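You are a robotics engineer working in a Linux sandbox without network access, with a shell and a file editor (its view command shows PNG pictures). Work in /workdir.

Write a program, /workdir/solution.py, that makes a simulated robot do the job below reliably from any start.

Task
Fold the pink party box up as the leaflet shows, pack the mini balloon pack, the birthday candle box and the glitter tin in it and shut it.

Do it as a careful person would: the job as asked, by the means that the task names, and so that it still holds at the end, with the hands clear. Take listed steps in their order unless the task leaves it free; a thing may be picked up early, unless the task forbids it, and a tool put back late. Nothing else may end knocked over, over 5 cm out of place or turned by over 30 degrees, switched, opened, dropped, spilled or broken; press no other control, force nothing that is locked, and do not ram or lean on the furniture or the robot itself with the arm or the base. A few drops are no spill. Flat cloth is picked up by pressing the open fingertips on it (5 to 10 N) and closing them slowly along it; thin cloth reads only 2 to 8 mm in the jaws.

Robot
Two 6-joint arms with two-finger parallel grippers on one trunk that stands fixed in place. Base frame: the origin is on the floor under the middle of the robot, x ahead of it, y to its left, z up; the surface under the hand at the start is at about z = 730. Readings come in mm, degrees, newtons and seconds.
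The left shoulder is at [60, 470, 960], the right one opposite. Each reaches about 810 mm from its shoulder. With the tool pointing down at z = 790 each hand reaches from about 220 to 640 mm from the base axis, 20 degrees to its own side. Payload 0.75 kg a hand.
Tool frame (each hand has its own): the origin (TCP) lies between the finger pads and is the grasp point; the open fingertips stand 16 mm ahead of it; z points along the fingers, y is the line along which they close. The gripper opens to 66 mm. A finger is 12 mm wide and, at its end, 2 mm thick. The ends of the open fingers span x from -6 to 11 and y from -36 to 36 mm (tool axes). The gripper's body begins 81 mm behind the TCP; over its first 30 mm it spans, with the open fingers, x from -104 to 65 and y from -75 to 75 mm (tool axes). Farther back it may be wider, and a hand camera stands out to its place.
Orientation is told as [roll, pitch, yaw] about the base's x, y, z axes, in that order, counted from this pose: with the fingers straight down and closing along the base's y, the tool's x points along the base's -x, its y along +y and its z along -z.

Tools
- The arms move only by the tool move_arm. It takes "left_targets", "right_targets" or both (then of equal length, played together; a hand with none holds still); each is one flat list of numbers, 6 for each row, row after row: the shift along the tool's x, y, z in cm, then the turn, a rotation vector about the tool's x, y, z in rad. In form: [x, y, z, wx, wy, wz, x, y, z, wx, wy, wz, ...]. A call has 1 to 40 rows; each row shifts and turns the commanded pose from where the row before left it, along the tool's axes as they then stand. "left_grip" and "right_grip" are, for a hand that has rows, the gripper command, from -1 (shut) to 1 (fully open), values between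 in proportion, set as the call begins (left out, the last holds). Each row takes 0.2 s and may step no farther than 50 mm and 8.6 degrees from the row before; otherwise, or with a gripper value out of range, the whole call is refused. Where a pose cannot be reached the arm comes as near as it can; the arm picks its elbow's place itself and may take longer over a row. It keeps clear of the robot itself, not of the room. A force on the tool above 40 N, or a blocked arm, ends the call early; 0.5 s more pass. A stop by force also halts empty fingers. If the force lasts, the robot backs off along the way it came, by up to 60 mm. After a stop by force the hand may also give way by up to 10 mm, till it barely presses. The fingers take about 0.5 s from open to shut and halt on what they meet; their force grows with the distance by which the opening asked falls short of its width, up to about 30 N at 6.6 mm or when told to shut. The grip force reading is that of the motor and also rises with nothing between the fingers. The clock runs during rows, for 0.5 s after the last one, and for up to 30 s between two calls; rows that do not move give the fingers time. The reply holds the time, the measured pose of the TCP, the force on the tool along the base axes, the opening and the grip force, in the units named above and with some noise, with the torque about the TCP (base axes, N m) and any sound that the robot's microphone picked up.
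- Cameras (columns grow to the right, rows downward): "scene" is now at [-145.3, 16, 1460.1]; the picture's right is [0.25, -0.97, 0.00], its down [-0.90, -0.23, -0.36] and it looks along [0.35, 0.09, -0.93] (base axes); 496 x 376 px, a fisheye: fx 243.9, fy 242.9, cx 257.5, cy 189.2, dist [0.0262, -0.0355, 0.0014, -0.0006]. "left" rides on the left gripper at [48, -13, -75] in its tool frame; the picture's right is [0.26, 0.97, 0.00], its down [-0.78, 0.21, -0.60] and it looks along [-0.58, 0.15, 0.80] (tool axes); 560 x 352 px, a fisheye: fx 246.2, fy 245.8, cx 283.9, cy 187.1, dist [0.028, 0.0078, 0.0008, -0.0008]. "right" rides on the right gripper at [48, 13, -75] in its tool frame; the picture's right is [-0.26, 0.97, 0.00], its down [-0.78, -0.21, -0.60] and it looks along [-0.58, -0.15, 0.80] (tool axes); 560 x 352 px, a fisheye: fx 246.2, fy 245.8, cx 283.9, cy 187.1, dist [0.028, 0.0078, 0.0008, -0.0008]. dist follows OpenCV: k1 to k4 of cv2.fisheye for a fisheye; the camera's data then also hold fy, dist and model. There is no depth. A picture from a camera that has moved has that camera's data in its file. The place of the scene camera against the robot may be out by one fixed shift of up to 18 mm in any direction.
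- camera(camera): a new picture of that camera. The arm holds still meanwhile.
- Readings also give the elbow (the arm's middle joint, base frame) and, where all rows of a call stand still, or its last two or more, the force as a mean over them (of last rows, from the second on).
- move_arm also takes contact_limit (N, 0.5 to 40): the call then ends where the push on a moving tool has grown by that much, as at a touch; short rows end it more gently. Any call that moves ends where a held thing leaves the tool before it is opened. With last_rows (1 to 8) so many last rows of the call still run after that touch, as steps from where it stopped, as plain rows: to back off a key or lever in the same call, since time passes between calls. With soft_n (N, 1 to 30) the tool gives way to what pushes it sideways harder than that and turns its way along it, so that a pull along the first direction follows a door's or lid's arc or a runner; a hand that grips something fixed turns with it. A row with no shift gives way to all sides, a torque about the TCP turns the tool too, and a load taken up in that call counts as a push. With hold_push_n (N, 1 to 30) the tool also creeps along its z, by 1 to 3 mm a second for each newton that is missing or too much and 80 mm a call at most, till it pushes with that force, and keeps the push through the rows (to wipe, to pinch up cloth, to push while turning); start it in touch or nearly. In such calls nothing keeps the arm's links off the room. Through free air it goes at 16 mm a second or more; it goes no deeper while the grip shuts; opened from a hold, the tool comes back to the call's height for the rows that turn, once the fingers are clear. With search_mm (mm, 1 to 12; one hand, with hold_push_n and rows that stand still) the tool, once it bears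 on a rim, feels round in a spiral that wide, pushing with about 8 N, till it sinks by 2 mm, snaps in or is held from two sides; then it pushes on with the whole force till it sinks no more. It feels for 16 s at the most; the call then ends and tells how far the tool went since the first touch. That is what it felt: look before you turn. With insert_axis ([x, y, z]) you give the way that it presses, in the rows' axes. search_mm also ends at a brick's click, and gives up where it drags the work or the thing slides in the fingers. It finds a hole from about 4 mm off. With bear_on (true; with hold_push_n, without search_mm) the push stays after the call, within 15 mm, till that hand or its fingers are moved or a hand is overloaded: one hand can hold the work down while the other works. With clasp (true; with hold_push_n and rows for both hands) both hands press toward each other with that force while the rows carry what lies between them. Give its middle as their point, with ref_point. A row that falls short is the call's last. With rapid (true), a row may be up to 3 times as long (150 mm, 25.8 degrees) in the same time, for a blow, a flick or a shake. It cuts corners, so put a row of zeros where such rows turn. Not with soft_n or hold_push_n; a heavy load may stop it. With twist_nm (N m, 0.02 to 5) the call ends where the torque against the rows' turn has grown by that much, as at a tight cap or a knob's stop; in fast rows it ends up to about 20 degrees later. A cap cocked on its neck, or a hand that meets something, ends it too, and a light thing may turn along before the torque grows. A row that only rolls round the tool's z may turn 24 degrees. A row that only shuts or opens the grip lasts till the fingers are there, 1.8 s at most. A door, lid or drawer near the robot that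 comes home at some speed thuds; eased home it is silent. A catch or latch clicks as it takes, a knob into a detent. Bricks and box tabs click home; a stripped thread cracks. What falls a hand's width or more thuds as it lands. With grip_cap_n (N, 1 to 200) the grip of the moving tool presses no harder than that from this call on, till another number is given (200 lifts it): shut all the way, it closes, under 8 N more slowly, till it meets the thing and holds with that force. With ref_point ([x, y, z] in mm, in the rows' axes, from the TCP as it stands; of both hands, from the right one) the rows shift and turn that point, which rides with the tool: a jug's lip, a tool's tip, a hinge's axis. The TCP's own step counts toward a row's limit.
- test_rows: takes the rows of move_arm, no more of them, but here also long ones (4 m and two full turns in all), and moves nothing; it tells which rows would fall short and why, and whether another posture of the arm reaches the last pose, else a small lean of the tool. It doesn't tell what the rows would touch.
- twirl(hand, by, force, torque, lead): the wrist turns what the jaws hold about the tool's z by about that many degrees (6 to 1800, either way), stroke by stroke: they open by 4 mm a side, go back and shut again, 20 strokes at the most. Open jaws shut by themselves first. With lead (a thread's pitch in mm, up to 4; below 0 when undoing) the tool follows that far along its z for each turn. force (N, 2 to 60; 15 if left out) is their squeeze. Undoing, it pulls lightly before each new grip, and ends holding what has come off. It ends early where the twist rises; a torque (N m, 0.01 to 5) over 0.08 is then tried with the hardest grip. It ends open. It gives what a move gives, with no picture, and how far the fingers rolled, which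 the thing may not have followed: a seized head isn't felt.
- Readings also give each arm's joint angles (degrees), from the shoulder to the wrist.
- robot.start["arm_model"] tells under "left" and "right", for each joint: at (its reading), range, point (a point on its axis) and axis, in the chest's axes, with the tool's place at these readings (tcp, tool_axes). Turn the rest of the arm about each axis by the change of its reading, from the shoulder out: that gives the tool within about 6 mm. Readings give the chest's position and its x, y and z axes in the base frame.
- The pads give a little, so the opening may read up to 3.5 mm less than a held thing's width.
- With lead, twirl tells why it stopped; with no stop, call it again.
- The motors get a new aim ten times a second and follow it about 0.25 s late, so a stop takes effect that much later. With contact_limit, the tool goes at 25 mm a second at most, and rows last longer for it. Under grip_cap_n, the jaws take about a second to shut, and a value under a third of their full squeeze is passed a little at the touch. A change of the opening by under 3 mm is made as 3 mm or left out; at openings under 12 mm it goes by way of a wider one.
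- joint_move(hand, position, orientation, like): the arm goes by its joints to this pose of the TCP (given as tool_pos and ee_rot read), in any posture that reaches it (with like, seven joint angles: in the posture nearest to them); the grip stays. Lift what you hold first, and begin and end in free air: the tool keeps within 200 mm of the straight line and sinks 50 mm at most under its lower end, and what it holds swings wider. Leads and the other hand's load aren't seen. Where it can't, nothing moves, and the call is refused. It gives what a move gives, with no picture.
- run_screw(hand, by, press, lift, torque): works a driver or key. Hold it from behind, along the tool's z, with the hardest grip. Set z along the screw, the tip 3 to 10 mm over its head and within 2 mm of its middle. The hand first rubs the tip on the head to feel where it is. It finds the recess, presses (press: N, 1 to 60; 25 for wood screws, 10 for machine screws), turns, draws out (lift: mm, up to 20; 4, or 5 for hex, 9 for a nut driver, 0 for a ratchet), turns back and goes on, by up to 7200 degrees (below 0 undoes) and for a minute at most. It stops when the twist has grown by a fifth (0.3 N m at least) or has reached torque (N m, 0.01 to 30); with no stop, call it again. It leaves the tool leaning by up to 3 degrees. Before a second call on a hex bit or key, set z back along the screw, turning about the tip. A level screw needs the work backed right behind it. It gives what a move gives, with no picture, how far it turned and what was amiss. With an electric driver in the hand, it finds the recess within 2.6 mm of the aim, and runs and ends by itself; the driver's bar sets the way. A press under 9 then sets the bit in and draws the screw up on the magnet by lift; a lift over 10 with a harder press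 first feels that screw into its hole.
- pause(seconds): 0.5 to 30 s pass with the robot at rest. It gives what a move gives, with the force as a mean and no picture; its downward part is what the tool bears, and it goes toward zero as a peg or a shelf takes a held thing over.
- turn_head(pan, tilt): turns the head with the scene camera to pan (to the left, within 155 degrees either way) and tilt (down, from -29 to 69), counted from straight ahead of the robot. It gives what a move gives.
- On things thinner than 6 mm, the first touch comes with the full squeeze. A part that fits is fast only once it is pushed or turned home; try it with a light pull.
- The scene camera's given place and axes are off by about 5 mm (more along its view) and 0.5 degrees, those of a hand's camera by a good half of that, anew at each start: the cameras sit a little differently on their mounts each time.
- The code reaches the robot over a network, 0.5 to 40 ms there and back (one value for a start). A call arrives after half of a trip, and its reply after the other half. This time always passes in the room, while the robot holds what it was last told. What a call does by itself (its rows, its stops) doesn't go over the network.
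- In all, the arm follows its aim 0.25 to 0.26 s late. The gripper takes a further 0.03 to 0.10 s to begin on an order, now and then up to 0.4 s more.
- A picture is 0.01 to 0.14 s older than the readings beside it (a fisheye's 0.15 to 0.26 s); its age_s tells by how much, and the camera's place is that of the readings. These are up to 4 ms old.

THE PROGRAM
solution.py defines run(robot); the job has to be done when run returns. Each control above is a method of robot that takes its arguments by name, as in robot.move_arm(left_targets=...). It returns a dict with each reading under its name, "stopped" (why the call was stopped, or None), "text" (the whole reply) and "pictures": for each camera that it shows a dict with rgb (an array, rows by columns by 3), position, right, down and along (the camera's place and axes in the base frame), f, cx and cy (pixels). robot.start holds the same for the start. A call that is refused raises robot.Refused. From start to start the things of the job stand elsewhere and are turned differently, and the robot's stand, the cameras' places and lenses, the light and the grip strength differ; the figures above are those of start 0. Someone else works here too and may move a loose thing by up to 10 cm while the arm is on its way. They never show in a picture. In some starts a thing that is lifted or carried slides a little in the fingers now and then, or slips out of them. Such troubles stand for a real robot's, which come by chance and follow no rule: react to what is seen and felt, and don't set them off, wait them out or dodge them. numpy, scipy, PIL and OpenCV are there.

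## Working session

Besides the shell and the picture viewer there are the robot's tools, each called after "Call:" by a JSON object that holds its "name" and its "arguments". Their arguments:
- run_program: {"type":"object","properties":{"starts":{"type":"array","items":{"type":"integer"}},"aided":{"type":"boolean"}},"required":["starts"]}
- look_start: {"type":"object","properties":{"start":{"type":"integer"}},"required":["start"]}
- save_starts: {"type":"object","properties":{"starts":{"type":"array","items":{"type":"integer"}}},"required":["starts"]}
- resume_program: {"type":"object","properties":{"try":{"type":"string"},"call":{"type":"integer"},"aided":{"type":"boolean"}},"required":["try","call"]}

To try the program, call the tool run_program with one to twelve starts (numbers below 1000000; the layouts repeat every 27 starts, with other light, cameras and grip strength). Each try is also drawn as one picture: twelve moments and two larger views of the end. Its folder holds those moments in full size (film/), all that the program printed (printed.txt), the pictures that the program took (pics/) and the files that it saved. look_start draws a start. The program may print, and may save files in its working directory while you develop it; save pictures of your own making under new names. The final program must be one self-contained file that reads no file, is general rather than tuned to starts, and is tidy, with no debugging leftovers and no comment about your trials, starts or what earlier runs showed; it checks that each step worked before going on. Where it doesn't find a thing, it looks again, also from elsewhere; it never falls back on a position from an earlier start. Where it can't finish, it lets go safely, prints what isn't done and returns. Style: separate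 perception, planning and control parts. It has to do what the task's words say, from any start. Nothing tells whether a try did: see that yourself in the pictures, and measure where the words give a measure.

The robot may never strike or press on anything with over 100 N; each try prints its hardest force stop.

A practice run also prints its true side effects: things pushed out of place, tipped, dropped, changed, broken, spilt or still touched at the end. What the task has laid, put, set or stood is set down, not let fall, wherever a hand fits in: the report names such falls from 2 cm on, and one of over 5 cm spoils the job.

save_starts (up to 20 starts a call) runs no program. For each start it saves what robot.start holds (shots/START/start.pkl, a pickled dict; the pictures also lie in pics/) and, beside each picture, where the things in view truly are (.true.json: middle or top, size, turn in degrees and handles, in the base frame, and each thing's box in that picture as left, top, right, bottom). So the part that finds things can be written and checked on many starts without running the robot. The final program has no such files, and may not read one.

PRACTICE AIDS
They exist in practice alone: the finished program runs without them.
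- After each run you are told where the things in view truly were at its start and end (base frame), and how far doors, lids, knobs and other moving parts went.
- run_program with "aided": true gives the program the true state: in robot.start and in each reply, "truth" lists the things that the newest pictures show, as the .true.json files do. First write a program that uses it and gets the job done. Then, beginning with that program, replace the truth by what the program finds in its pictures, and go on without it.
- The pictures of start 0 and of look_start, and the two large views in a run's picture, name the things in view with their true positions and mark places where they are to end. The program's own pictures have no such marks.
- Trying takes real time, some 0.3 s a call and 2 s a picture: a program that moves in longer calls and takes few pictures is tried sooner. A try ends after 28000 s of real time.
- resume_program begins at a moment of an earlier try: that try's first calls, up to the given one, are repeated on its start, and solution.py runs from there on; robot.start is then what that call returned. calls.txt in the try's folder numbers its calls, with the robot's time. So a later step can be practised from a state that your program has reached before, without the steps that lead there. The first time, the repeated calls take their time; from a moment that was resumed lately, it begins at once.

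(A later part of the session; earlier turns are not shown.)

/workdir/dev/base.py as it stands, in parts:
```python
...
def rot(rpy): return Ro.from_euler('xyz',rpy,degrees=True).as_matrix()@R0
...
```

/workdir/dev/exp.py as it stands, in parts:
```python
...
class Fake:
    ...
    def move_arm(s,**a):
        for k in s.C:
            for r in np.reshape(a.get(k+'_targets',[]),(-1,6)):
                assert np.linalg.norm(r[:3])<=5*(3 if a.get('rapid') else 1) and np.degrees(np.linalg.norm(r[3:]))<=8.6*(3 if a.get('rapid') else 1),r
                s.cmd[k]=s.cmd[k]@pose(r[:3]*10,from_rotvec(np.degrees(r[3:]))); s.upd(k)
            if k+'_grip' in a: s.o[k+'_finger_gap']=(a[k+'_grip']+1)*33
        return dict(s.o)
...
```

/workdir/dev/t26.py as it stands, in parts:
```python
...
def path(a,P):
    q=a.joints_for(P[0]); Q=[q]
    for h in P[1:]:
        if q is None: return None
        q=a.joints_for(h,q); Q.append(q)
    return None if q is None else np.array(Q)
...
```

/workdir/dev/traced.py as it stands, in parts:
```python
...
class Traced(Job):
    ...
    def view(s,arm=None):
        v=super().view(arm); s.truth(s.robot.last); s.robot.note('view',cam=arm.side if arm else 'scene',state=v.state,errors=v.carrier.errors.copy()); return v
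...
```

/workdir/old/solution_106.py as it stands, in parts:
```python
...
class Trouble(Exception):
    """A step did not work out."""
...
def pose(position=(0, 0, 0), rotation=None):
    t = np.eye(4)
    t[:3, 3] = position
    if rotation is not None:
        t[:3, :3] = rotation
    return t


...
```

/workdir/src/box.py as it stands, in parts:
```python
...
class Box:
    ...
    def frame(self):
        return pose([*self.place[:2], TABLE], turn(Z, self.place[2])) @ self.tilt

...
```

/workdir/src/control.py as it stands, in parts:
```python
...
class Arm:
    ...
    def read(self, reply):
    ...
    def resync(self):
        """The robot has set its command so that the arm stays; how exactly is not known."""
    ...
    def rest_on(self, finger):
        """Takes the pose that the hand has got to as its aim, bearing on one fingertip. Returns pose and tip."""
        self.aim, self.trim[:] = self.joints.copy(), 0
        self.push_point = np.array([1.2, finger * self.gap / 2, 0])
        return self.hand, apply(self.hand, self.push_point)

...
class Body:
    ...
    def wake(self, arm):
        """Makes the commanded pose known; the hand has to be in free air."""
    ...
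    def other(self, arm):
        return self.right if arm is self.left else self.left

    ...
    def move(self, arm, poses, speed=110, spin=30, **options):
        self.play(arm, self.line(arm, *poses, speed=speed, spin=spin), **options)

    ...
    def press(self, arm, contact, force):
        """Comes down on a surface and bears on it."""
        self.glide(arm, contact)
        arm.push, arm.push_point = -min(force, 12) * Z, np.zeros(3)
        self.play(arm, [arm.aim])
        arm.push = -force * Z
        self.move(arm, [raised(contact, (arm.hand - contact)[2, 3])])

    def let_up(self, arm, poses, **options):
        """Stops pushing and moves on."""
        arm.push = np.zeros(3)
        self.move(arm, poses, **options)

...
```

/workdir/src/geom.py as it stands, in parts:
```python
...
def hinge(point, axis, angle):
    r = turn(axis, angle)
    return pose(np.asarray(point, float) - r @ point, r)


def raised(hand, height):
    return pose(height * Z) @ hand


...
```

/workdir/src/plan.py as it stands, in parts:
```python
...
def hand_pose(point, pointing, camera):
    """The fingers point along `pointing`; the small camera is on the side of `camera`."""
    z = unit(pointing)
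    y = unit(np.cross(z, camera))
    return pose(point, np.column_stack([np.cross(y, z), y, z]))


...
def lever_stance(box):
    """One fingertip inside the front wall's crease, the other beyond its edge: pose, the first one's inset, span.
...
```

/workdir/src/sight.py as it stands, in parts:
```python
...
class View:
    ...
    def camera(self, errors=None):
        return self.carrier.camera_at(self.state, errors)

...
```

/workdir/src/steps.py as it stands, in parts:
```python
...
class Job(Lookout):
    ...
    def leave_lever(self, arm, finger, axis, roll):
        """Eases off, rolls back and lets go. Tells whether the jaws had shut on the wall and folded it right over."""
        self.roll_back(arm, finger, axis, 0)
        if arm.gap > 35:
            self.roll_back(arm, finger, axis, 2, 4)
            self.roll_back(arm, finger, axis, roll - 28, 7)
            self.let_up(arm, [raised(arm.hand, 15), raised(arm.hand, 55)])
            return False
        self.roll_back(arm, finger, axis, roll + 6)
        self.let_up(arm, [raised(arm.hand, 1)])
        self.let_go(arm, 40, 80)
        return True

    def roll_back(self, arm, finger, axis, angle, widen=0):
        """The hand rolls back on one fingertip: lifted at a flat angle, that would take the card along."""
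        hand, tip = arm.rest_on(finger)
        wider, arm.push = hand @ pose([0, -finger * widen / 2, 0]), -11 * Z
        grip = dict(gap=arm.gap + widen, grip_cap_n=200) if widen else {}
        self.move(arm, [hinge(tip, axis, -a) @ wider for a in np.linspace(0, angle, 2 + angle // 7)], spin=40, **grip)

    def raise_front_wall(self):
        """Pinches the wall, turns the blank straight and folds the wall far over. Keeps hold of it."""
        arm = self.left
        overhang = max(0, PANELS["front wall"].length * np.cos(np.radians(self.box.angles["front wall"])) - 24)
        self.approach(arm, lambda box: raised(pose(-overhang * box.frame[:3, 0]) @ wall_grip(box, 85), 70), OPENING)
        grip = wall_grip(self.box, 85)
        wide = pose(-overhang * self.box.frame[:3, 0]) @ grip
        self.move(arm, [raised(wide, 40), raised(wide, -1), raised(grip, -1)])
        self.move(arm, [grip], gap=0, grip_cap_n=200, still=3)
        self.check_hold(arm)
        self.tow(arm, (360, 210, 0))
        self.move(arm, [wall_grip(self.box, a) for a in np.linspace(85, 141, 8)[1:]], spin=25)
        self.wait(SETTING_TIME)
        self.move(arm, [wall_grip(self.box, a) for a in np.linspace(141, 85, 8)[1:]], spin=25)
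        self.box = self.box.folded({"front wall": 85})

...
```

```bash
cd /workdir; sed -n 1,250p src/sight.py
```

```text
from box import *

# ---------------------------------------------------------------------------
# Perception: pictures
# ---------------------------------------------------------------------------


class View:
    """A picture, sorted into pink card, plain background and what is too dark to tell."""

    def __init__(self, picture, carrier, state):
        self.carrier, self.state = carrier, state
        self.focal = np.array([picture["f"], picture["fy"]])
        self.centre = np.array([picture["cx"], picture["cy"]])
        self.bend = np.r_[picture["dist"][::-1], 1.0]
        self.rgb = cv2.GaussianBlur(picture["rgb"].astype(np.float32), (0, 0), 0.7)
        red, green, blue = self.rgb.transpose(2, 0, 1)
        total = red + green + blue + 30
        self.magenta = (red + blue) / 2 - green
        self.card = (self.magenta > np.maximum(0.036 * total, 9)) & (np.abs(red - blue - 0.1 * total) < 0.14 * total)
        self.ground = (self.magenta < 0.018 * total) & ((total > 330) | (red - blue > 0.09 * total)) & (total > 150)

    def camera(self, errors=None):
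        return self.carrier.camera_at(self.state, errors)

    def pixels(self, points):
        """Where points that are given in the camera's axes show."""
        radius = np.hypot(points[..., 0], points[..., 1]) + 1e-9
        angle = np.arctan2(radius, points[..., 2])
        bent = angle * np.polyval(self.bend, np.minimum(angle, 1.35) ** 2)
        return self.centre + self.focal * points[..., :2] * (bent / radius)[..., None]

    def project(self, points):
        return self.pixels(apply(inverse(self.camera()), points))

    def slopes(self, points, camera):
        """The pixels of points in the room, and how they move with each millimetre along x, y and z."""
        near = self.pixels(apply(inverse(camera), points + np.vstack([np.zeros(3), 0.1 * np.eye(3)])[:, None]))
        return near[0], 10 * (near[1:] - near[0]).transpose(1, 2, 0)

    def from_above(self, centre, reach, step, height):
        """Pixel maps of a level square round a centre: rows run along x, columns along y."""
        ticks = np.arange(-reach, reach + step / 2, step)
        grid = np.stack(np.broadcast_arrays(centre[0] + ticks[:, None], centre[1] + ticks, height), -1)
        return self.project(grid).astype(np.float32)


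def sample(image, pixels, smooth=False):
    return cv2.remap(image.astype(np.float32), pixels.astype(np.float32), None,
                     cv2.INTER_LINEAR if smooth else cv2.INTER_NEAREST)


def crossings(pixels, normals, reach, level, inside, outside):
    """How far along each normal the picture passes from inside to outside; NaN where it does not."""
    steps = np.arange(-reach - 4, reach + 4.1, 0.5)
    rays = pixels[:, None] + normals[:, None] * steps[:, None]
    level, inside, outside = sample(level, rays, True), sample(inside, rays), sample(outside, rays)
    fall = level[:, 6:-10] - level[:, 10:-6]
    valid = inside[:, :-16] * inside[:, 4:-12] * outside[:, 12:-4] * outside[:, 16:]
    rows, best = np.arange(len(pixels)), (fall * valid * np.exp(-(steps[8:-8] / reach) ** 2)).argmax(1)
    around = np.clip(best[:, None] + np.arange(-3, 4), 0, fall.shape[1] - 1)
    weights = np.maximum(fall[rows[:, None], around] - 0.4 * fall[rows, best][:, None], 1e-6)
    found = (weights * steps[8:-8][around]).sum(1) / weights.sum(1)
    return np.where((valid[rows, best] > 0) & (fall[rows, best] > 0) & (np.abs(found) < reach - 0.5), found, np.nan)


# ---------------------------------------------------------------------------
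# Perception: the box's model fitted to its outline in the pictures
# ---------------------------------------------------------------------------

NAMES = list(PANELS)
CREASES = NAMES[1:]


def rim(outline, spacing):
    """Points along a closed outline, and the outward normals there."""
    points, normals = [], []
    sense = np.sign(cv2.contourArea(outline.astype(np.float32), True))
    for a, b in zip(outline, np.roll(outline, -1, 0)):
        count = int(np.linalg.norm(b - a) / spacing + 1)
        points += [a + (b - a) * (i + 0.5) / count for i in range(count)]
        normals += [sense * unit([b[1] - a[1], a[0] - b[0]])] * count
    return np.pad(points, ((0, 0), (0, 1))), np.pad(normals, ((0, 0), (0, 1)))


def carried_by(name):
    return [name] + (carried_by(PANELS[name].parent) if PANELS[name].parent else [])


RIMS = [rim(PANELS[name].outline, 4.0) for name in NAMES]
RIM_PANEL = np.concatenate([[i] * len(points) for i, (points, _) in enumerate(RIMS)])
RIM_POINTS, RIM_NORMALS = (np.vstack(part) for part in zip(*RIMS))
CARRIES = np.array([[crease in carried_by(name) for crease in CREASES] for name in NAMES])


def rim_in_room(box, eye):
    """Rim points on those faces of the panels that are turned to the eye, their normals, and the faces' slant."""
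    frames = np.array(list(box.frames().values()))[RIM_PANEL]
    points = np.einsum("nij,nj->ni", frames[:, :3, :3], RIM_POINTS) + frames[:, :3, 3]
    facing = (unit(eye - points) * frames[:, :3, 2]).sum(1)
    points += frames[:, :3, 2] * CARD * (facing > 0)[:, None]
    return points, np.einsum("nij,nj->ni", frames[:, :3, :3], RIM_NORMALS), frames[:, :3, 2], np.abs(facing)


def silhouette(view, pixels):
    mask = np.zeros(view.card.shape, np.uint8)
    for outline in np.split(np.round(16 * pixels).astype(np.int32), np.flatnonzero(np.diff(RIM_PANEL)) + 1):
        cv2.fillPoly(mask, [outline], 1, shift=4)
    return mask


def shadow(view, box):
    """The pixels that the box would cover."""
    camera = view.camera()
    return silhouette(view, view.pixels(apply(inverse(camera), rim_in_room(box, camera[:3, 3])[0])))


def outline_misfit(view, box, reach):
    """For points of the box's outline: their panel, their place, the slope of the misfit there and the misfit (px)."""
    camera = view.camera()
    points, outward, upward, facing = rim_in_room(box, camera[:3, 3])
    pixels, slopes = view.slopes(points, camera)
    along = unit(np.einsum("nij,nj->ni", slopes, np.cross(upward, outward)))
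    normals = along[:, ::-1] * [1, -1]
    normals *= np.sign(np.einsum("ni,nij,nj->n", normals, slopes, outward))[:, None]
    across = pixels[:, None] + normals[:, None] * np.array([-4, -2, 2, 3.5, 5])[:, None]
    covered = sample(silhouette(view, pixels), across)
    keep = np.flatnonzero(covered[:, :2].all(1) & ~covered[:, 2:].any(1) & (facing > 0.08))
    found = crossings(pixels[keep], normals[keep], reach, view.magenta, view.card, view.ground) if len(keep) else keep
    keep, found = keep[np.isfinite(found)], found[np.isfinite(found)]
    return RIM_PANEL[keep], points[keep], np.einsum("ni,nij->nj", normals[keep], slopes[keep]), found


def box_slopes(box, panels, points, slopes):
    """How the misfit changes with x, y, yaw, height, roll, pitch and each crease."""
    frames = box.frames()
    floor = frames["floor"]
    axes = np.array([Z, floor[:3, 0], floor[:3, 1]] + [frames[name][:3, :3] @ PANELS[name].axis for name in CREASES])
    pivots = np.array([[*box.place[:2], TABLE], floor[:3, 3], floor[:3, 3]]
                      + [apply(frames[name], PANELS[name].crease) for name in CREASES])
    turns = np.radians(np.cross(points, slopes) @ axes.T - slopes @ np.cross(axes, pivots).T)
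    folds = turns[:, 3:] * CARRIES[panels]
    return np.column_stack([slopes[:, :2], turns[:, 0], slopes @ floor[:3, 2], turns[:, 1:3], folds])


def camera_slopes(view, points, slopes):
    """How the misfit changes with the errors of what carries the camera."""
    errors, back = view.carrier.errors, inverse(view.camera())
    moves = np.array([view.camera(errors + 0.01 * step) @ back for step in np.eye(len(errors))])
    spins = moves[:, [2, 0, 1], [1, 2, 0]]
    return -100 * (np.cross(points, slopes) @ spins.T + slopes @ moves[:, :3, 3].T)


def changed(box, step):
    angles = {name: box.angles[name] + change for name, change in zip(CREASES, step[6:])}
    return Box(*(box.place + step[:3]), angles, box.tilt @ pose(step[3] * Z, from_rotvec([*step[4:6], 0])))


def fit_outline(views, box, doubt, reaches, carriers=()):
    """The box fitted to the pictures; the errors of the carriers are fitted along with it."""
    first = np.cumsum([len(doubt)] + [len(carrier.errors) for carrier in carriers])
    prior = np.concatenate([doubt] + [carrier.doubt for carrier in carriers]) ** -2.0
    offset = np.concatenate([np.zeros(len(doubt))] + [carrier.errors for carrier in carriers])
    for reach in reaches:
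        rows, misfits, noises = [], [], []
        for view in views:
            near = max(3.0, reach * view.carrier.closeness)
            panels, points, slopes, misfit = outline_misfit(view, box, near)
            block = np.zeros((len(misfit), len(prior)))
            block[:, :len(doubt)] = box_slopes(box, panels, points, slopes)
            if view.carrier in carriers:
                i = carriers.index(view.carrier)
                block[:, first[i]:first[i + 1]] = camera_slopes(view, points, slopes)
            rows.append(block)
            misfits.append(misfit)
            noises.append(np.hypot(0.1 * near, 0.5 * np.linalg.norm(slopes, axis=1)))
        noise = np.concatenate(noises)
        rows, misfit, step = np.vstack(rows) / noise[:, None], np.concatenate(misfits) / noise, np.zeros(len(prior))
        for bound in (6, 4, 3, 2, 2, 2):
            weighted = rows.T * (0.15 / (1 + ((misfit - rows @ step) / bound) ** 2) ** 2)
            step = np.linalg.solve(weighted @ rows + np.diag(prior), weighted @ misfit - prior * offset)
        offset += step
        box = changed(box, step[:len(doubt)])
        for carrier, a, b in zip(carriers, first, first[1:]):
            carrier.errors = offset[a:b].copy()
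    return box


def doubt_of(box, place, lift=0.0, loose=()):
    """How far the box may be from where it is thought to be, in the order of `changed`."""
    def give(name):
        lying = not lift and all(abs(box.angles[crease]) < 4 for crease in carried_by(name)[:-1])
        return 12 if name in loose else 0.05 if lying else 1.5
    return np.array([place, place, place / 2, lift, lift / 2, lift / 2] + [give(name) for name in CREASES]) + 0.01


def search_table(view, box, reach, yaws):
    """Where within reach the box matches the pink in a picture best."""
    step, size = 4.0, 320
    evidence = view.card.astype(np.float32) - view.ground
    around = sample(evidence, view.from_above(box.place, size + reach, step, TABLE), True)
    inner, best = view.from_above(box.place, size, step, TABLE), (-np.inf, None)
    for yaw in yaws:
        shape = sample(shadow(view, Box(*(box.place + yaw * Z), box.angles, box.tilt)), inner, True)
        _, score, _, (column, row) = cv2.minMaxLoc(cv2.matchTemplate(around, shape, cv2.TM_CCORR))
        if score > best[0]:
            best = score, box.place + [row * step - reach, column * step - reach, yaw]
    return Box(*best[1], box.angles, box.tilt)


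def match(views, box):
    """How much pink, less how much background, the box would cover in the pictures."""
    masks = [shadow(view, box) > 0 for view in views]
    return sum((int(view.card[mask].sum()) - int(view.ground[mask].sum())) / view.carrier.closeness ** 2
               for view, mask in zip(views, masks))


def bare_share(view, box):
    """The share of the box's place in a picture at which the background shows."""
    mask = shadow(view, box) > 0
    return (view.ground[mask].sum() + 1) / (view.ground[mask].sum() + view.card[mask].sum() + 1)


def shows(views, box):
    """Whether the box is to be seen at that place in one of the pictures."""
    return any(view.card[shadow(view, box) > 0].sum() > 400 and bare_share(view, box) < 0.3 for view in views)


def blur(view, box):
    """How far the outline in a picture lies from the box's, as a rule (px)."""
    misfit = outline_misfit(view, box, 4)[3]
    return np.median(np.abs(misfit)) if len(misfit) > 20 else np.inf


def scan_crease(views, box, name, expected):
    """The fold of one crease that matches best; where the pictures do not tell, the expected one stays."""
    angles = [expected] + [expected + change for change in range(-104, 105, 8) if -4 < expected + change < 108]
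    return box.folded({name: max(angles, key=lambda a: match(views, box.folded({name: a})) - 6 * abs(a - expected))})


def track(views, box, loose=(), lifted=False):
    """The box as the pictures show it; the first is the scene's. `loose` names the creases that were worked on."""
    def refined(guess):
        for name in loose:
            guess = scan_crease(views, guess, name, box.angles[name])
        guess = fit_outline(views, guess, doubt_of(guess, 8, 8 * lifted), (30, 20, 12))
        return fit_outline(views, guess, doubt_of(guess, 4, 4 * lifted, loose), (12, 8, 5, 3))
    found = [refined(box)]
    if not lifted and bare_share(views[0], found[0]) > 0.06:
        moved = box
```

View /workdir/runs/106_start230/pics/084_scene.png

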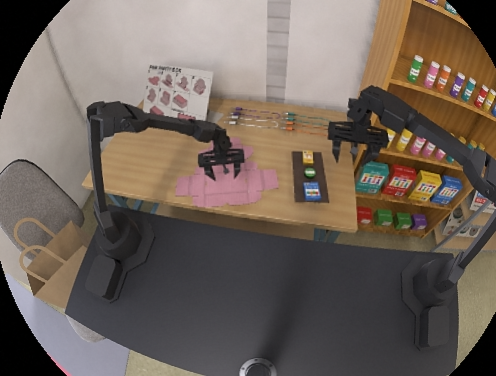

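View /workdir/runs/106_start230/pics/086_left.png

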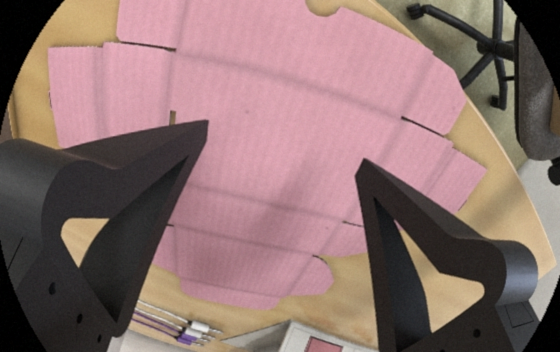

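```bash
cd /workdir; sed -n 250,275p src/sight.py; ls runs/106_start230/pics | grep png | sed -n 20,50p | tr '\n' ' '; python3 - <<'E'
from PIL import Image
import glob
fs=sorted(f for f in glob.glob('runs/106_start230/pics/*.png') if 100<int(f.split('/')[-1][:3])<135)
print(fs)
W=Image.new('RGB',(560*3,376*2),'white')
fs=fs[2:8]
for i,f in enumerate(fs):
    W.paste(Image.open(f),((i//2)*560,(i%2)*376))
W.save('v/stuck.png')
E
```

```text
        moved = box
        for reach, yaws in ((160, range(-48, 49, 6)), (32, range(-6, 7, 3))):
            moved = search_table(views[0], moved, reach, yaws)
        found.append(refined(moved))
    return max(found, key=lambda guess: match(views, guess))


def recover(views, box, loose):
    """Tracks a box that lies on the table after a mishap: first for its place, then for its folds."""
    place = track(views, Box(*box.place, box.angles), loose).place
    return track(views, Box(*place, box.angles), 2 * loose)


# ---------------------------------------------------------------------------
# Perception: the table
# ---------------------------------------------------------------------------

TABLE_THICKNESS = 28.0


def table_edge(view, y):
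    """The x of the table's near edge, from where the light wood begins in the scene picture on the line at that y."""
    xs = np.arange(170.0, 420.0, 2)
    strip = np.stack(np.broadcast_arrays(xs[:, None], y + np.arange(-40, 41, 4), TABLE - TABLE_THICKNESS), -1)
    light = np.median(sample(view.rgb[..., 0], view.project(strip), True), axis=1)
    return xs[np.argmax(light >= 0.6 * np.median(light[-30:]))]
066_right.png 070_scene.png 072_scene.png 074_left.png 084_scene.png 086_left.png 088_scene.png 090_left.png 106_scene.png 108_left.png 110_scene.png 112_left.png 114_scene.png 116_left.png 118_scene.png 120_left.png 128_scene.png 131_left.png 135_left.png 140_right.png 143_right.png 147_scene.png 149_left.png 156_scene.png 159_left.png 163_left.png 167_right.png 171_right.png 174_scene.png 176_left.png 178_scene.png ['runs/106_start230/pics/106_scene.png', 'runs/106_start230/pics/108_left.png', 'runs/106_start230/pics/110_scene.png', 'runs/106_start230/pics/112_left.png', 'runs/106_start230/pics/114_scene.png', 'runs/106_start230/pics/116_left.png', 'runs/106_start230/pics/118_scene.png', 'runs/106_start230/pics/120_left.png', 'runs/106_start230/pics/128_scene.png', 'runs/106_start230/pics/131_left.png']
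```

```bash
cd /workdir; python3 - <<'E'
from PIL import Image
fs=['runs/106_start230/pics/%s.png'%n for n in('088_scene','090_left','106_scene','108_left','110_scene','112_left')]
W=Image.new('RGB',(560*3,376*2),'white')
for i,f in enumerate(fs):
    W.paste(Image.open(f),((i//2)*560,(i%2)*376))
W.save('v/stuck.png')
E
```

```text
(no output)
```

View /workdir/v/stuck.png

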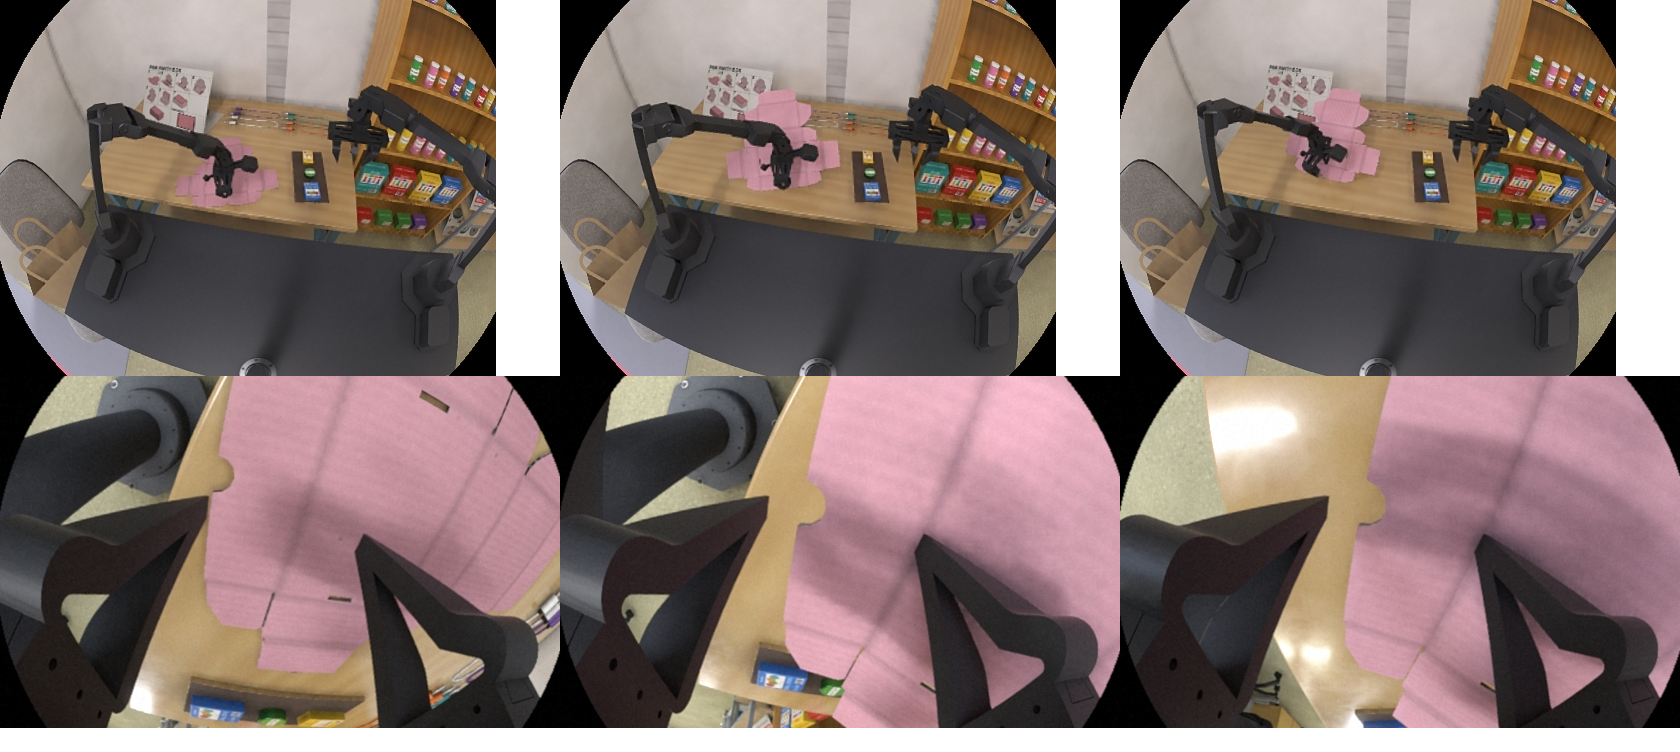

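```bash
cd /workdir; cat > solution.py <<'E'
import sys; sys.path.insert(0,'/workdir/dev')
from traced import *
class T(Traced):
    def go(s):
        arm=s.left
        arm.resync(); s.right.resync(); s.wake(arm)
        s.box=Box(411,232,16,{'front wall':26})
        stance,inset,span=lever_stance(Box(411,232,16))
        panel=PANELS['front wall']
        out,axis=s.box.frame[:3,:3]@panel.out,s.box.frame[:3,:3]@panel.axis
        inner=-np.sign(stance[:3,1]@out)
        s.move(arm,[raised(arm.goal,1)],gap=OPENING,still=2)
        a=s.view(arm)
        s.move(arm,[raised(arm.goal,45)])
        b=s.view(arm)
        print('IoU',(a.card&b.card).sum()/(a.card|b.card).sum())
        gap=24
        st=s.box.frame@hand_pose([-51.5-gap/2,-1.2,CARD],-Z,Y)
        s.move(arm,[raised(st,40)],gap=gap); s.view(arm)
        s.press(arm,st,20); s.view(arm)
        hand,tip=arm.rest_on(-inner)
        for a0,a1 in((0,10),(10,20),(20,30)):
            s.move(arm,[hinge(tip,axis,-a)@hand for a in np.linspace(a0,a1,3)[1:]],spin=20); s.view(arm)
            print(a1,s.T['box']['centre'],s.T['front wall']['pivot'],s.T['front wall']['now'])
        s.let_up(arm,[raised(arm.hand,15),raised(arm.hand,55)]); s.view(arm); s.view()
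        print(s.T['box']['centre'],s.T['front wall']['pivot'],s.T['front wall']['now'])
def run(robot):
    T(robot,resume=('107_start230',72)).go()
E
```

```text
(no output)
```

Call:
{"name": "resume_program", "arguments": {"try": "106_start230", "call": 88, "aided": true}}

```text
start 230: the program crashed; ended at 146 s after 20 calls; force stops 1, the hardest at 53 N; side effects: partybox is still touched; partybox front is still touched; picture: runs/112_start230/film.png
truly, at the start (base frame, mm): pink party box middle [437.0, 256.0, 731.0], turned -75.0 degrees; mini balloon pack middle [417.0, -91.0, 747.0], turned 102.0 degrees; pink party box inside top [441.0, 257.0, 733.0], turned -75.0 degrees; birthday candle box middle [585.0, -68.0, 747.0], turned 95.0 degrees; glitter tin middle [501.0, -80.0, 747.0], turned 98.0 degrees; pink party box front wall middle [361.0, 236.0, 731.0], turned to 0.0 degrees (shut 90.0, open 0.0); pink party box left front ear middle [336.0, 335.0, 731.0], turned to -0.0 degrees (shut 90.0, open 0.0); pink party box left outer wall middle [408.0, 363.0, 731.0], turned to -0.0 degrees (shut 90.0, open 0.0); pink party box right front ear middle [388.0, 137.0, 731.0], turned to -0.0 degrees (shut 90.0, open 0.0); pink party box left wall top middle [400.0, 393.0, 731.0], turned to -0.0 degrees (shut 90.0, open 0.0); pink party box right outer wall middle [465.0, 149.0, 731.0], turned to -0.0 degrees (shut 90.0, open 0.0); pink party box left inner wall middle [393.0, 422.0, 731.0], turned to -0.0 degrees (shut 90.0, open 0.0); pink party box back wall middle [513.0, 276.0, 731.0], turned to -0.0 degrees (shut 90.0, open 0.0); pink party box left back ear middle [486.0, 375.0, 731.0], turned to 0.0 degrees (shut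 90.0, open 0.0); pink party box right wall top middle [473.0, 119.0, 731.0], turned to -0.0 degrees (shut 90.0, open 0.0); pink party box right back ear middle [538.0, 177.0, 731.0], turned to 0.0 degrees (shut 90.0, open 0.0)
truly, at the end (base frame, mm): pink party box middle [400.0, 233.0, 781.0], turned -74.0 degrees; mini balloon pack middle [417.0, -91.0, 747.0], turned 102.0 degrees; pink party box inside top [402.0, 233.0, 785.0], turned -74.0 degrees; birthday candle box middle [585.0, -68.0, 747.0], turned 95.0 degrees; glitter tin middle [501.0, -80.0, 747.0], turned 98.0 degrees; pink party box front wall middle [339.0, 215.0, 739.0], turned to 27.3 degrees (shut 90.0, open 0.0); pink party box right front ear middle [368.0, 117.0, 739.0], turned to 0.1 degrees (shut 90.0, open 0.0); pink party box left front ear middle [311.0, 314.0, 739.0], turned to 0.9 degrees (shut 90.0, open 0.0); pink party box right outer wall middle [431.0, 126.0, 781.0], turned to 0.0 degrees (shut 90.0, open 0.0); pink party box left outer wall middle [370.0, 339.0, 781.0], turned to 0.3 degrees (shut 90.0, open 0.0); pink party box back wall middle [456.0, 249.0, 835.0], turned to -0.5 degrees (shut 90.0, open 0.0); pink party box right wall top middle [439.0, 96.0, 781.0], turned to -0.0 degrees (shut 90.0, open 0.0); pink party box left wall top middle [361.0, 369.0, 781.0], turned to -0.0 degrees (shut 90.0, open 0.0); pink party box right back ear middle [483.0, 150.0, 834.0], turned to 0.1 degrees (shut 90.0, open 0.0); pink party box right inner wall middle [447.0, 67.0, 781.0], turned to -0.0 degrees (shut 90.0, open 0.0); pink party box left inner wall middle [353.0, 398.0, 781.0], turned to -0.0 degrees (shut 90.0, open 0.0)
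truly, parts that move: pink party box front wall turns from 90 (shut) to 0 (open) degrees: 0 at the start, 0 to 55.5 on the way, 27.3 at the end; pink party box left front ear turns from 90 (shut) to 0 (open) degrees: -0 at the start, -0 to 0.9 on the way, 0.9 at the end; pink party box left outer wall turns from 90 (shut) to 0 (open) degrees: -0 at the start, -0.1 to 1.4 on the way, 0.3 at the end; pink party box right front ear turns from 90 (shut) to 0 (open) degrees: -0 at the start, -0 to 0.1 on the way, 0.1 at the end; pink party box left wall top turns from 90 (shut) to 0 (open) degrees: -0 at the start, -0 to -0 on the way, -0 at the end; pink party box right outer wall turns from 90 (shut) to 0 (open) degrees: -0 at the start, -0 to 1.3 on the way, 0 at the end; pink party box left inner wall turns from 90 (shut) to 0 (open) degrees: -0 at the start, -0 to -0 on the way, -0 at the end; pink party box back wall turns from 90 (shut) to 0 (open) degrees: -0 at the start, -0.5 to -0 on the way, -0.5 at the end
IoU 0.9900335674983562
10 [405.0, 234.0, 772.0] [365.0, 223.0, 741.0] 26.4
Traceback (most recent call last):
  File "solution.py", line 28, in run
    T(robot,resume=('107_start230',72)).go()
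    ~~~~~~~~~~~~~~~~~~~~~~~~~~~~~~~~~~~~~~^^
  File "solution.py", line 23, in go
    s.move(arm,[hinge(tip,axis,-a)@hand for a in np.linspace(a0,a1,3)[1:]],spin=20); s.view(arm)
    ~~~~~~^^^^^^^^^^^^^^^^^^^^^^^^^^^^^^^^^^^^^^^^^^^^^^^^^^^^^^^^^^^^^^^^^^^^^^^^^
  File "/workdir/src/control.py", line 215, in move
    self.play(arm, self.line(arm, *poses, speed=speed, spin=spin), **options)
    ~~~~~~~~~^^^^^^^^^^^^^^^^^^^^^^^^^^^^^^^^^^^^^^^^^^^^^^^^^^^^^^^^^^^^^^^^
  File "/workdir/dev/traced.py", line 63, in play
    try: return super().play(a,*x,**k)
                ~~~~~~~~~~~~^^^^^^^^^^
  File "/workdir/src/control.py", line 189, in play
    raise Trouble((reply["stopped"] or f"the {arm.side} arm fell short").split(";")[0])
geom.Trouble: stopped in row 4 (left hand): the force on the tool passed its limit at 53 N (the readings are from after the stop)
```

```bash
cd /workdir; cat runs/112_start230/trace.txt | cut -c1-200; ls runs/112_start230/pics | grep png; python3 - <<'E'
from PIL import Image
import glob
fs=sorted(glob.glob('runs/112_start230/pics/*left.png'))[-6:]
W=Image.new('RGB',(560*3,352*2),'white')
for i,f in enumerate(fs):
    W.paste(Image.open(f),((i%3)*560,(i//3)*352))
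W.save('v/stuck.png')
E
```

```text
73 130s wake fw=26 box[415 234 16 65]
74 131s  l [-82 -4 24] e[-1 1 1] g65.8 F[-1 1 -4]  box[420 236 16 62]
75 132s  
77 133s  l [-82 -4 24] e[-1 -0 -1] g65.8 F[-1 1 -7]  box[420 235 16 107]
78 134s  
80 136s  l [-65 -5 13] e[-1 0 1] g24.1 F[3 -2 1]  box[405 236 18 70]
81 137s  
83 138s glide l [-65 -5 12] e[0 0 0] g24.1 F[-1 6 4]  box[406 239 18 37]
84 139s glide l [-66 -5 11] e[2 0 1] g24.1 F[2 6 10]  box[411 236 17 26]
85 140s press l [-66 -5 11] e[1 0 0] g24.1 F[6 7 16] 
86 141s press l [-66 -5 10] e[1 0 -1] g24.1 F[12 2 19] 
87 142s  
89 143s  l [-66 -5 11] e[2 -0 4] g24.1 F[23 -2 29]  box[406 235 16 41]
90 144s  
92 146s  l [-65 -5 12] e[3 -0 6] g24.1 F[1 4 4]  box[401 233 16 50] STOP stopped in row 4 (left hand): the force on the tool passed its limit at 53 N (th
112_left.png
115_left.png
119_left.png
125_left.png
129_left.png
```

```bash
cd /workdir; cat > dev/rawx.py <<'E'
import sys; sys.path.insert(0,'/workdir/dev')
import numpy as np
from base import rot
class X:
    def __init__(s,robot):
        s.r=robot; s.o=robot.start; a=np.radians(16); s.bx=np.array([np.cos(a),np.sin(a),0]); s.by=np.array([-np.sin(a),np.cos(a),0]); s.Z=np.array([0,0,1.])
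    @property
    def R(s): return rot(s.o['left_ee_rot'])
    def rep(s,t):
        o=s.o; c=s.r.camera(camera='scene'); T=c['truth']; T=T['things'] if isinstance(T,dict) else T
        c=s.r.camera(camera='left'); T2=c['truth']; T=T+(T2['things'] if isinstance(T2,dict) else T2)
        T={x['name'].replace('pink party ',''):x for x in T}; fw=T.get('box front wall',{})
        print(t,o['left_tool_pos'],o['left_ee_rot'],'F',o['left_contact_force'],'g',o['left_finger_gap'],'box',T['box']['centre'],T['box']['yaw'],'piv',fw.get('pivot'),fw.get('now'),o['stopped'] or '')
    def turn(s,axis,deg,finger=1,step=5,**k):
        n=int(np.ceil(abs(deg)/step)); w=s.R.T@axis*np.radians(deg)/n
        s.o=s.r.move_arm(left_targets=[0,0,0,*map(float,w)]*n,ref_point=[3.7,finger*s.o['left_finger_gap']/2,16],**k); s.rep('turn %s'%deg)
    def shift(s,v,n=3,**k):
        d=s.R.T@np.array(v,float)/10/n
        s.o=s.r.move_arm(left_targets=[*map(float,d),0,0,0]*n,**k); s.rep('shift %s'%np.round(v))
    def gap(s,g):
        d=-(g-s.o['left_finger_gap'])/20
        s.o=s.r.move_arm(left_targets=[0,d/2,0,0,0,0]*2+[0]*12,left_grip=2*g/66-1); s.rep('gap %s'%g)
E
cat > solution.py <<'E'
import sys; sys.path.insert(0,'/workdir/dev')
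from rawx import *
def run(robot):
    x=X(robot); x.rep('start')
    x.turn(x.bx,15); x.turn(x.bx,-30); x.turn(x.bx,15)
    x.shift([0,0,40])
E
```

```text
(no output)
```

Call:
{"name": "resume_program", "arguments": {"try": "106_start230", "call": 87, "aided": true}}

```text
start 230: the program ran to its end; ended at 134 s after 14 calls; force stops 0; side effects: none; picture: runs/113_start230/film.png
truly, at the start (base frame, mm): pink party box middle [437.0, 256.0, 731.0], turned -75.0 degrees; mini balloon pack middle [417.0, -91.0, 747.0], turned 102.0 degrees; pink party box inside top [441.0, 257.0, 733.0], turned -75.0 degrees; birthday candle box middle [585.0, -68.0, 747.0], turned 95.0 degrees; glitter tin middle [501.0, -80.0, 747.0], turned 98.0 degrees; pink party box front wall middle [361.0, 236.0, 731.0], turned to 0.0 degrees (shut 90.0, open 0.0); pink party box left front ear middle [336.0, 335.0, 731.0], turned to -0.0 degrees (shut 90.0, open 0.0); pink party box left outer wall middle [408.0, 363.0, 731.0], turned to -0.0 degrees (shut 90.0, open 0.0); pink party box right front ear middle [388.0, 137.0, 731.0], turned to -0.0 degrees (shut 90.0, open 0.0); pink party box left wall top middle [400.0, 393.0, 731.0], turned to -0.0 degrees (shut 90.0, open 0.0); pink party box right outer wall middle [465.0, 149.0, 731.0], turned to -0.0 degrees (shut 90.0, open 0.0); pink party box left inner wall middle [393.0, 422.0, 731.0], turned to -0.0 degrees (shut 90.0, open 0.0); pink party box back wall middle [513.0, 276.0, 731.0], turned to -0.0 degrees (shut 90.0, open 0.0); pink party box left back ear middle [486.0, 375.0, 731.0], turned to 0.0 degrees (shut 90.0, open 0.0); pink party box right wall top middle [473.0, 119.0,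 731.0], turned to -0.0 degrees (shut 90.0, open 0.0); pink party box right back ear middle [538.0, 177.0, 731.0], turned to 0.0 degrees (shut 90.0, open 0.0)
truly, at the end (base frame, mm): pink party box middle [414.0, 236.0, 732.0], turned -76.0 degrees; mini balloon pack middle [417.0, -91.0, 747.0], turned 102.0 degrees; pink party box inside top [418.0, 237.0, 733.0], turned -76.0 degrees; birthday candle box middle [585.0, -68.0, 747.0], turned 95.0 degrees; glitter tin middle [501.0, -80.0, 747.0], turned 98.0 degrees; pink party box front wall middle [340.0, 216.0, 742.0], turned to 22.3 degrees (shut 90.0, open 0.0); pink party box left front ear middle [316.0, 316.0, 741.0], turned to 0.3 degrees (shut 90.0, open 0.0); pink party box right front ear middle [367.0, 118.0, 741.0], turned to 0.1 degrees (shut 90.0, open 0.0); pink party box left outer wall middle [387.0, 343.0, 732.0], turned to 0.7 degrees (shut 90.0, open 0.0); pink party box right outer wall middle [442.0, 128.0, 732.0], turned to 0.7 degrees (shut 90.0, open 0.0); pink party box back wall middle [491.0, 255.0, 732.0], turned to -0.2 degrees (shut 90.0, open 0.0); pink party box right wall top middle [450.0, 98.0, 732.0], turned to -0.0 degrees (shut 90.0, open 0.0); pink party box left back ear middle [464.0, 354.0, 732.0], turned to 0.4 degrees (shut 90.0, open 0.0); pink party box right back ear middle [515.0, 156.0, 732.0], turned to 0.1 degrees (shut 90.0, open 0.0); pink party box left inner wall middle [371.0, 402.0, 733.0], turned to -0.0 degrees (shut 90.0, open 0.0); pink party box right inner wall middle [457.0, 69.0, 733.0], turned to -0.0 degrees (shut 90.0, open 0.0)
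truly, parts that move: pink party box front wall turns from 90 (shut) to 0 (open) degrees: 0 at the start, 0 to 55.5 on the way, 22.3 at the end; pink party box left front ear turns from 90 (shut) to 0 (open) degrees: -0 at the start, -0 to 0.3 on the way, 0.3 at the end; pink party box left outer wall turns from 90 (shut) to 0 (open) degrees: -0 at the start, -0 to 1.4 on the way, 0.7 at the end; pink party box right front ear turns from 90 (shut) to 0 (open) degrees: -0 at the start, -0 to 0.1 on the way, 0.1 at the end; pink party box left wall top turns from 90 (shut) to 0 (open) degrees: -0 at the start, -0 to -0 on the way, -0 at the end; pink party box right outer wall turns from 90 (shut) to 0 (open) degrees: -0 at the start, -0 to 1.3 on the way, 0.7 at the end; pink party box left inner wall turns from 90 (shut) to 0 (open) degrees: -0 at the start, -0 to -0 on the way, -0 at the end; pink party box back wall turns from 90 (shut) to 0 (open) degrees: -0 at the start, -0.2 to -0 on the way, -0.2 at the end
start [350.1, 209.1, 754.4] [-21.9, 0.9, -76.9] F [5.2, -4.0, 13.8] g 49.3 box [414.0, 235.0, 739.0] -74.0 piv [365.0, 221.0, 731.0] 26.2 
turn 15 [353.6, 203.6, 754.3] [-21.8, 15.2, -76.6] F [-1.4, 2.6, 16.4] g 49.8 box [416.0, 234.0, 732.0] -75.0 piv [367.0, 221.0, 731.0] 22.3 
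turn -30 [348.7, 216.9, 755.2] [-20.5, -13.6, -76.9] F [3.3, 1.2, 18.3] g 49.0 box [416.0, 234.0, 732.0] -75.0 piv [367.0, 221.0, 731.0] 22.3 
turn 15 [351.4, 210.2, 754.8] [-20.9, 0.4, -76.6] F [-2.0, 2.5, 13.8] g 50.1 box [416.0, 234.0, 732.0] -75.0 piv [367.0, 221.0, 731.0] 22.3 
shift [ 0  0 40] [343.6, 214.8, 777.0] [-22.5, 2.6, -77.3] F [5.2, -2.6, -7.2] g 50.7 box [414.0, 236.0, 732.0] -76.0 piv [365.0, 223.0, 731.0] 22.3
```

```bash
cd /workdir; grep -h "lever_front_wall:1[01][0-9]<" runs/*/trace.txt 2>/dev/null | head -0; for d in $(ls -d runs/{9[0-9],10[0-9]}_start* 2>/dev/null); do [ -f $d/trace.txt ] && awk -v d=$d '/== lever_front_wall/{n++} n==1 && / lever_front_wall:[0-9]+<raise_long_walls l/ {l[++k]=$0} n==1 && /roll_back/ && !p {p=1; print d, l[k-2]; print "      ", l[k]}' $d/trace.txt; done | sed 's/lever_front_wall:[0-9]*<raise_long_walls//' | cut -c1-150 | paste - - | sed 's/  */ /g' | head -90
```

```text
runs/103_start123 82 117s l [-72 1 4] e[-1 0 -0] g53.8 F[3 -4 18] box[361 212 15 -0]	 84 120s l [-67 1 23] e[-7 -0 0] g42.2 F[-13 11 30] fw=55
runs/103_start136 82 119s l [-67 -1 2] e[1 0 -0] g57.5 F[4 -1 20] box[355 219 -7 0]	 84 124s l [-53 -1 24] e[1 -1 1] g48.9 F[-13 7 30] fw=69
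runs/103_start203 82 116s l [-73 -5 2] e[-0 0 -0] g56.0 F[3 -3 19] box[408 232 15 0]	 84 121s l [-59 -4 23] e[0 0 1] g49.0 F[-8 9 28] fw=65
runs/103_start210 82 119s l [-69 -2 3] e[2 1 -0] g59.7 F[5 -3 20] box[356 220 12 -0]	 84 123s l [-54 -2 24] e[1 -1 -0] g50.4 F[-9 9 27] fw=69
runs/105_start140 82 120s l [-66 2 1] e[2 0 -0] g58.9 F[5 -2 17] 	 84 124s l [-51 2 23] e[1 -0 -0] g50.3 F[-11 8 27] fw=68
runs/105_start149 82 117s l [-72 -4 2] e[2 -0 0] g59.8 F[4 -2 24] box[408 232 16 0]	 84 122s l [-57 -4 24] e[1 0 -0] g50.2 F[-9 10 28] fw=69
runs/105_start203 82 117s l [-71 -4 2] e[1 0 -0] g57.7 F[3 -2 21] box[409 233 16 0]	 84 120s l [-57 -4 23] e[1 1 0] g49.6 F[-8 8 28] fw=68
runs/105_start208 82 118s l [-68 -0 2] e[-1 0 -0] g57.4 F[3 -4 21] box[356 221 9 0]	 84 123s l [-54 0 23] e[0 0 0] g49.4 F[-8 8 29] fw=66
runs/105_start212 82 117s l [-64 1 3] e[-0 0 -0] g54.3 F[5 -2 20] box[360 224 -5 -0]	 84 121s l [-51 1 23] e[0 -0 1] g48.1 F[-13 7 31] fw=64
runs/105_start217 82 117s l [-65 -2 2] e[3 0 0] g61.2 F[5 -2 24] 	 84 121s l [-49 -2 23] e[1 -1 -1] g51.1 F[-12 6 29] fw=70
runs/105_start221 82 118s l [-68 2 1] e[1 0 -0] g56.9 F[5 -3 19] box[422 231 5 -0]	 84 122s l [-56 2 23] e[-2 -0 1] g46.9 F[-14 10 28] fw=65
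runs/105_start223 82 119s l [-69 -3 2] e[1 0 -0] g56.2 F[6 -2 19] box[363 226 -15 0]	 84 122s l [-57 -3 23] e[0 0 0] g48.6 F[-13 5 30] fw=65
runs/107_start230 82 122s l [-74 -4 2] e[-1 0 -0] g54.3 F[2 -2 21] box[407 232 15 0]	 84 126s l [-69 -4 22] e[-5 -1 0] g42.3 F[-13 12 30] fw=56 box[410 232 16 -0]
```

```bash
cd /workdir
python3 - <<'E'
import re
p='src/steps.py'; s=open(p).read()
s=s.replace('''            self.roll_back(arm, finger, axis, roll - 28, 7)
            self.let_up(arm, [raised(arm.hand, 15), raised(arm.hand, 55)])
            return False
''','''            self.roll_back(arm, finger, axis, roll - 28, 7)
            self.rise_free(arm, finger)
            return False
''')
s=s.replace('''    def raise_front_wall(self):
''','''    def rise_free(self, arm, finger):
        """Rocks the hand sideways, which frees a fingertip from the crease, and sees that the blank stays behind."""
        hand, tip = arm.rest_on(finger)
        for rock in (14, 18, 22):
            self.move(arm, [hinge(tip, self.box.frame[:3, 0], rock * f) @ hand for f in (0.5, 1, 0, -1, 0)], spin=40)
            self.let_up(arm, [raised(hand, 15), raised(hand, 30)])
            low = self.view(arm)
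            self.move(arm, [raised(hand, 70)])
            if not alike(low, self.view(arm)):
                return
            self.press(arm, hand, 11)
        raise Trouble("the blank hangs on a finger")

    def raise_front_wall(self):
''')
open(p,'w').write(s)
p='src/sight.py'; s=open(p).read()
s=s.replace('''def blur(view, box):
''','''def alike(one, other):
    """Whether the card shows at the same place in two pictures."""
    return (one.card & other.card).sum() > 0.96 * (one.card | other.card).sum()


def blur(view, box):
''')
open(p,'w').write(s)
E
cat > solution.py <<'E'
import sys; sys.path.insert(0,'/workdir/dev')
from traced import *
import steps
_ls=steps.lever_stance; _al=steps.alike
def ls(box):
    h,i,sp=_ls(box)
    return pose(-4*box.frame[:3,0])@h,i,sp+4
def al(a,b):
    print('IoU %.3f'%((a.card&b.card).sum()/(a.card|b.card).sum())); return _al(a,b)
steps.alike=al
class Short(Traced):
    n=0
    def lever_front_wall(s):
        steps.lever_stance=ls if s.n==0 else _ls
        s.n+=1
        if s.n>2: raise SystemExit
        super().lever_front_wall()
    def rise_free(s,arm,finger):
        s.view(); s.view(arm); print('before',s.T['box']['centre'],s.ang['front wall'],arm.gap)
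        super().rise_free(arm,finger)
        print('after',s.T['box']['centre'],s.ang['front wall'])
    def raise_front_wall(s): raise SystemExit
def run(robot):
    try: Short(robot).run()
    except SystemExit: pass
E
grep -n "def press" -A8 src/control.py
```

```text
252:    def press(self, arm, contact, force):
253-        """Comes down on a surface and bears on it."""
254-        self.glide(arm, contact)
255-        arm.push, arm.push_point = -min(force, 12) * Z, np.zeros(3)
256-        self.play(arm, [arm.aim])
257-        arm.push = -force * Z
258-        self.move(arm, [raised(contact, (arm.hand - contact)[2, 3])])
259-
260-    def let_up(self, arm, poses, **options):
```

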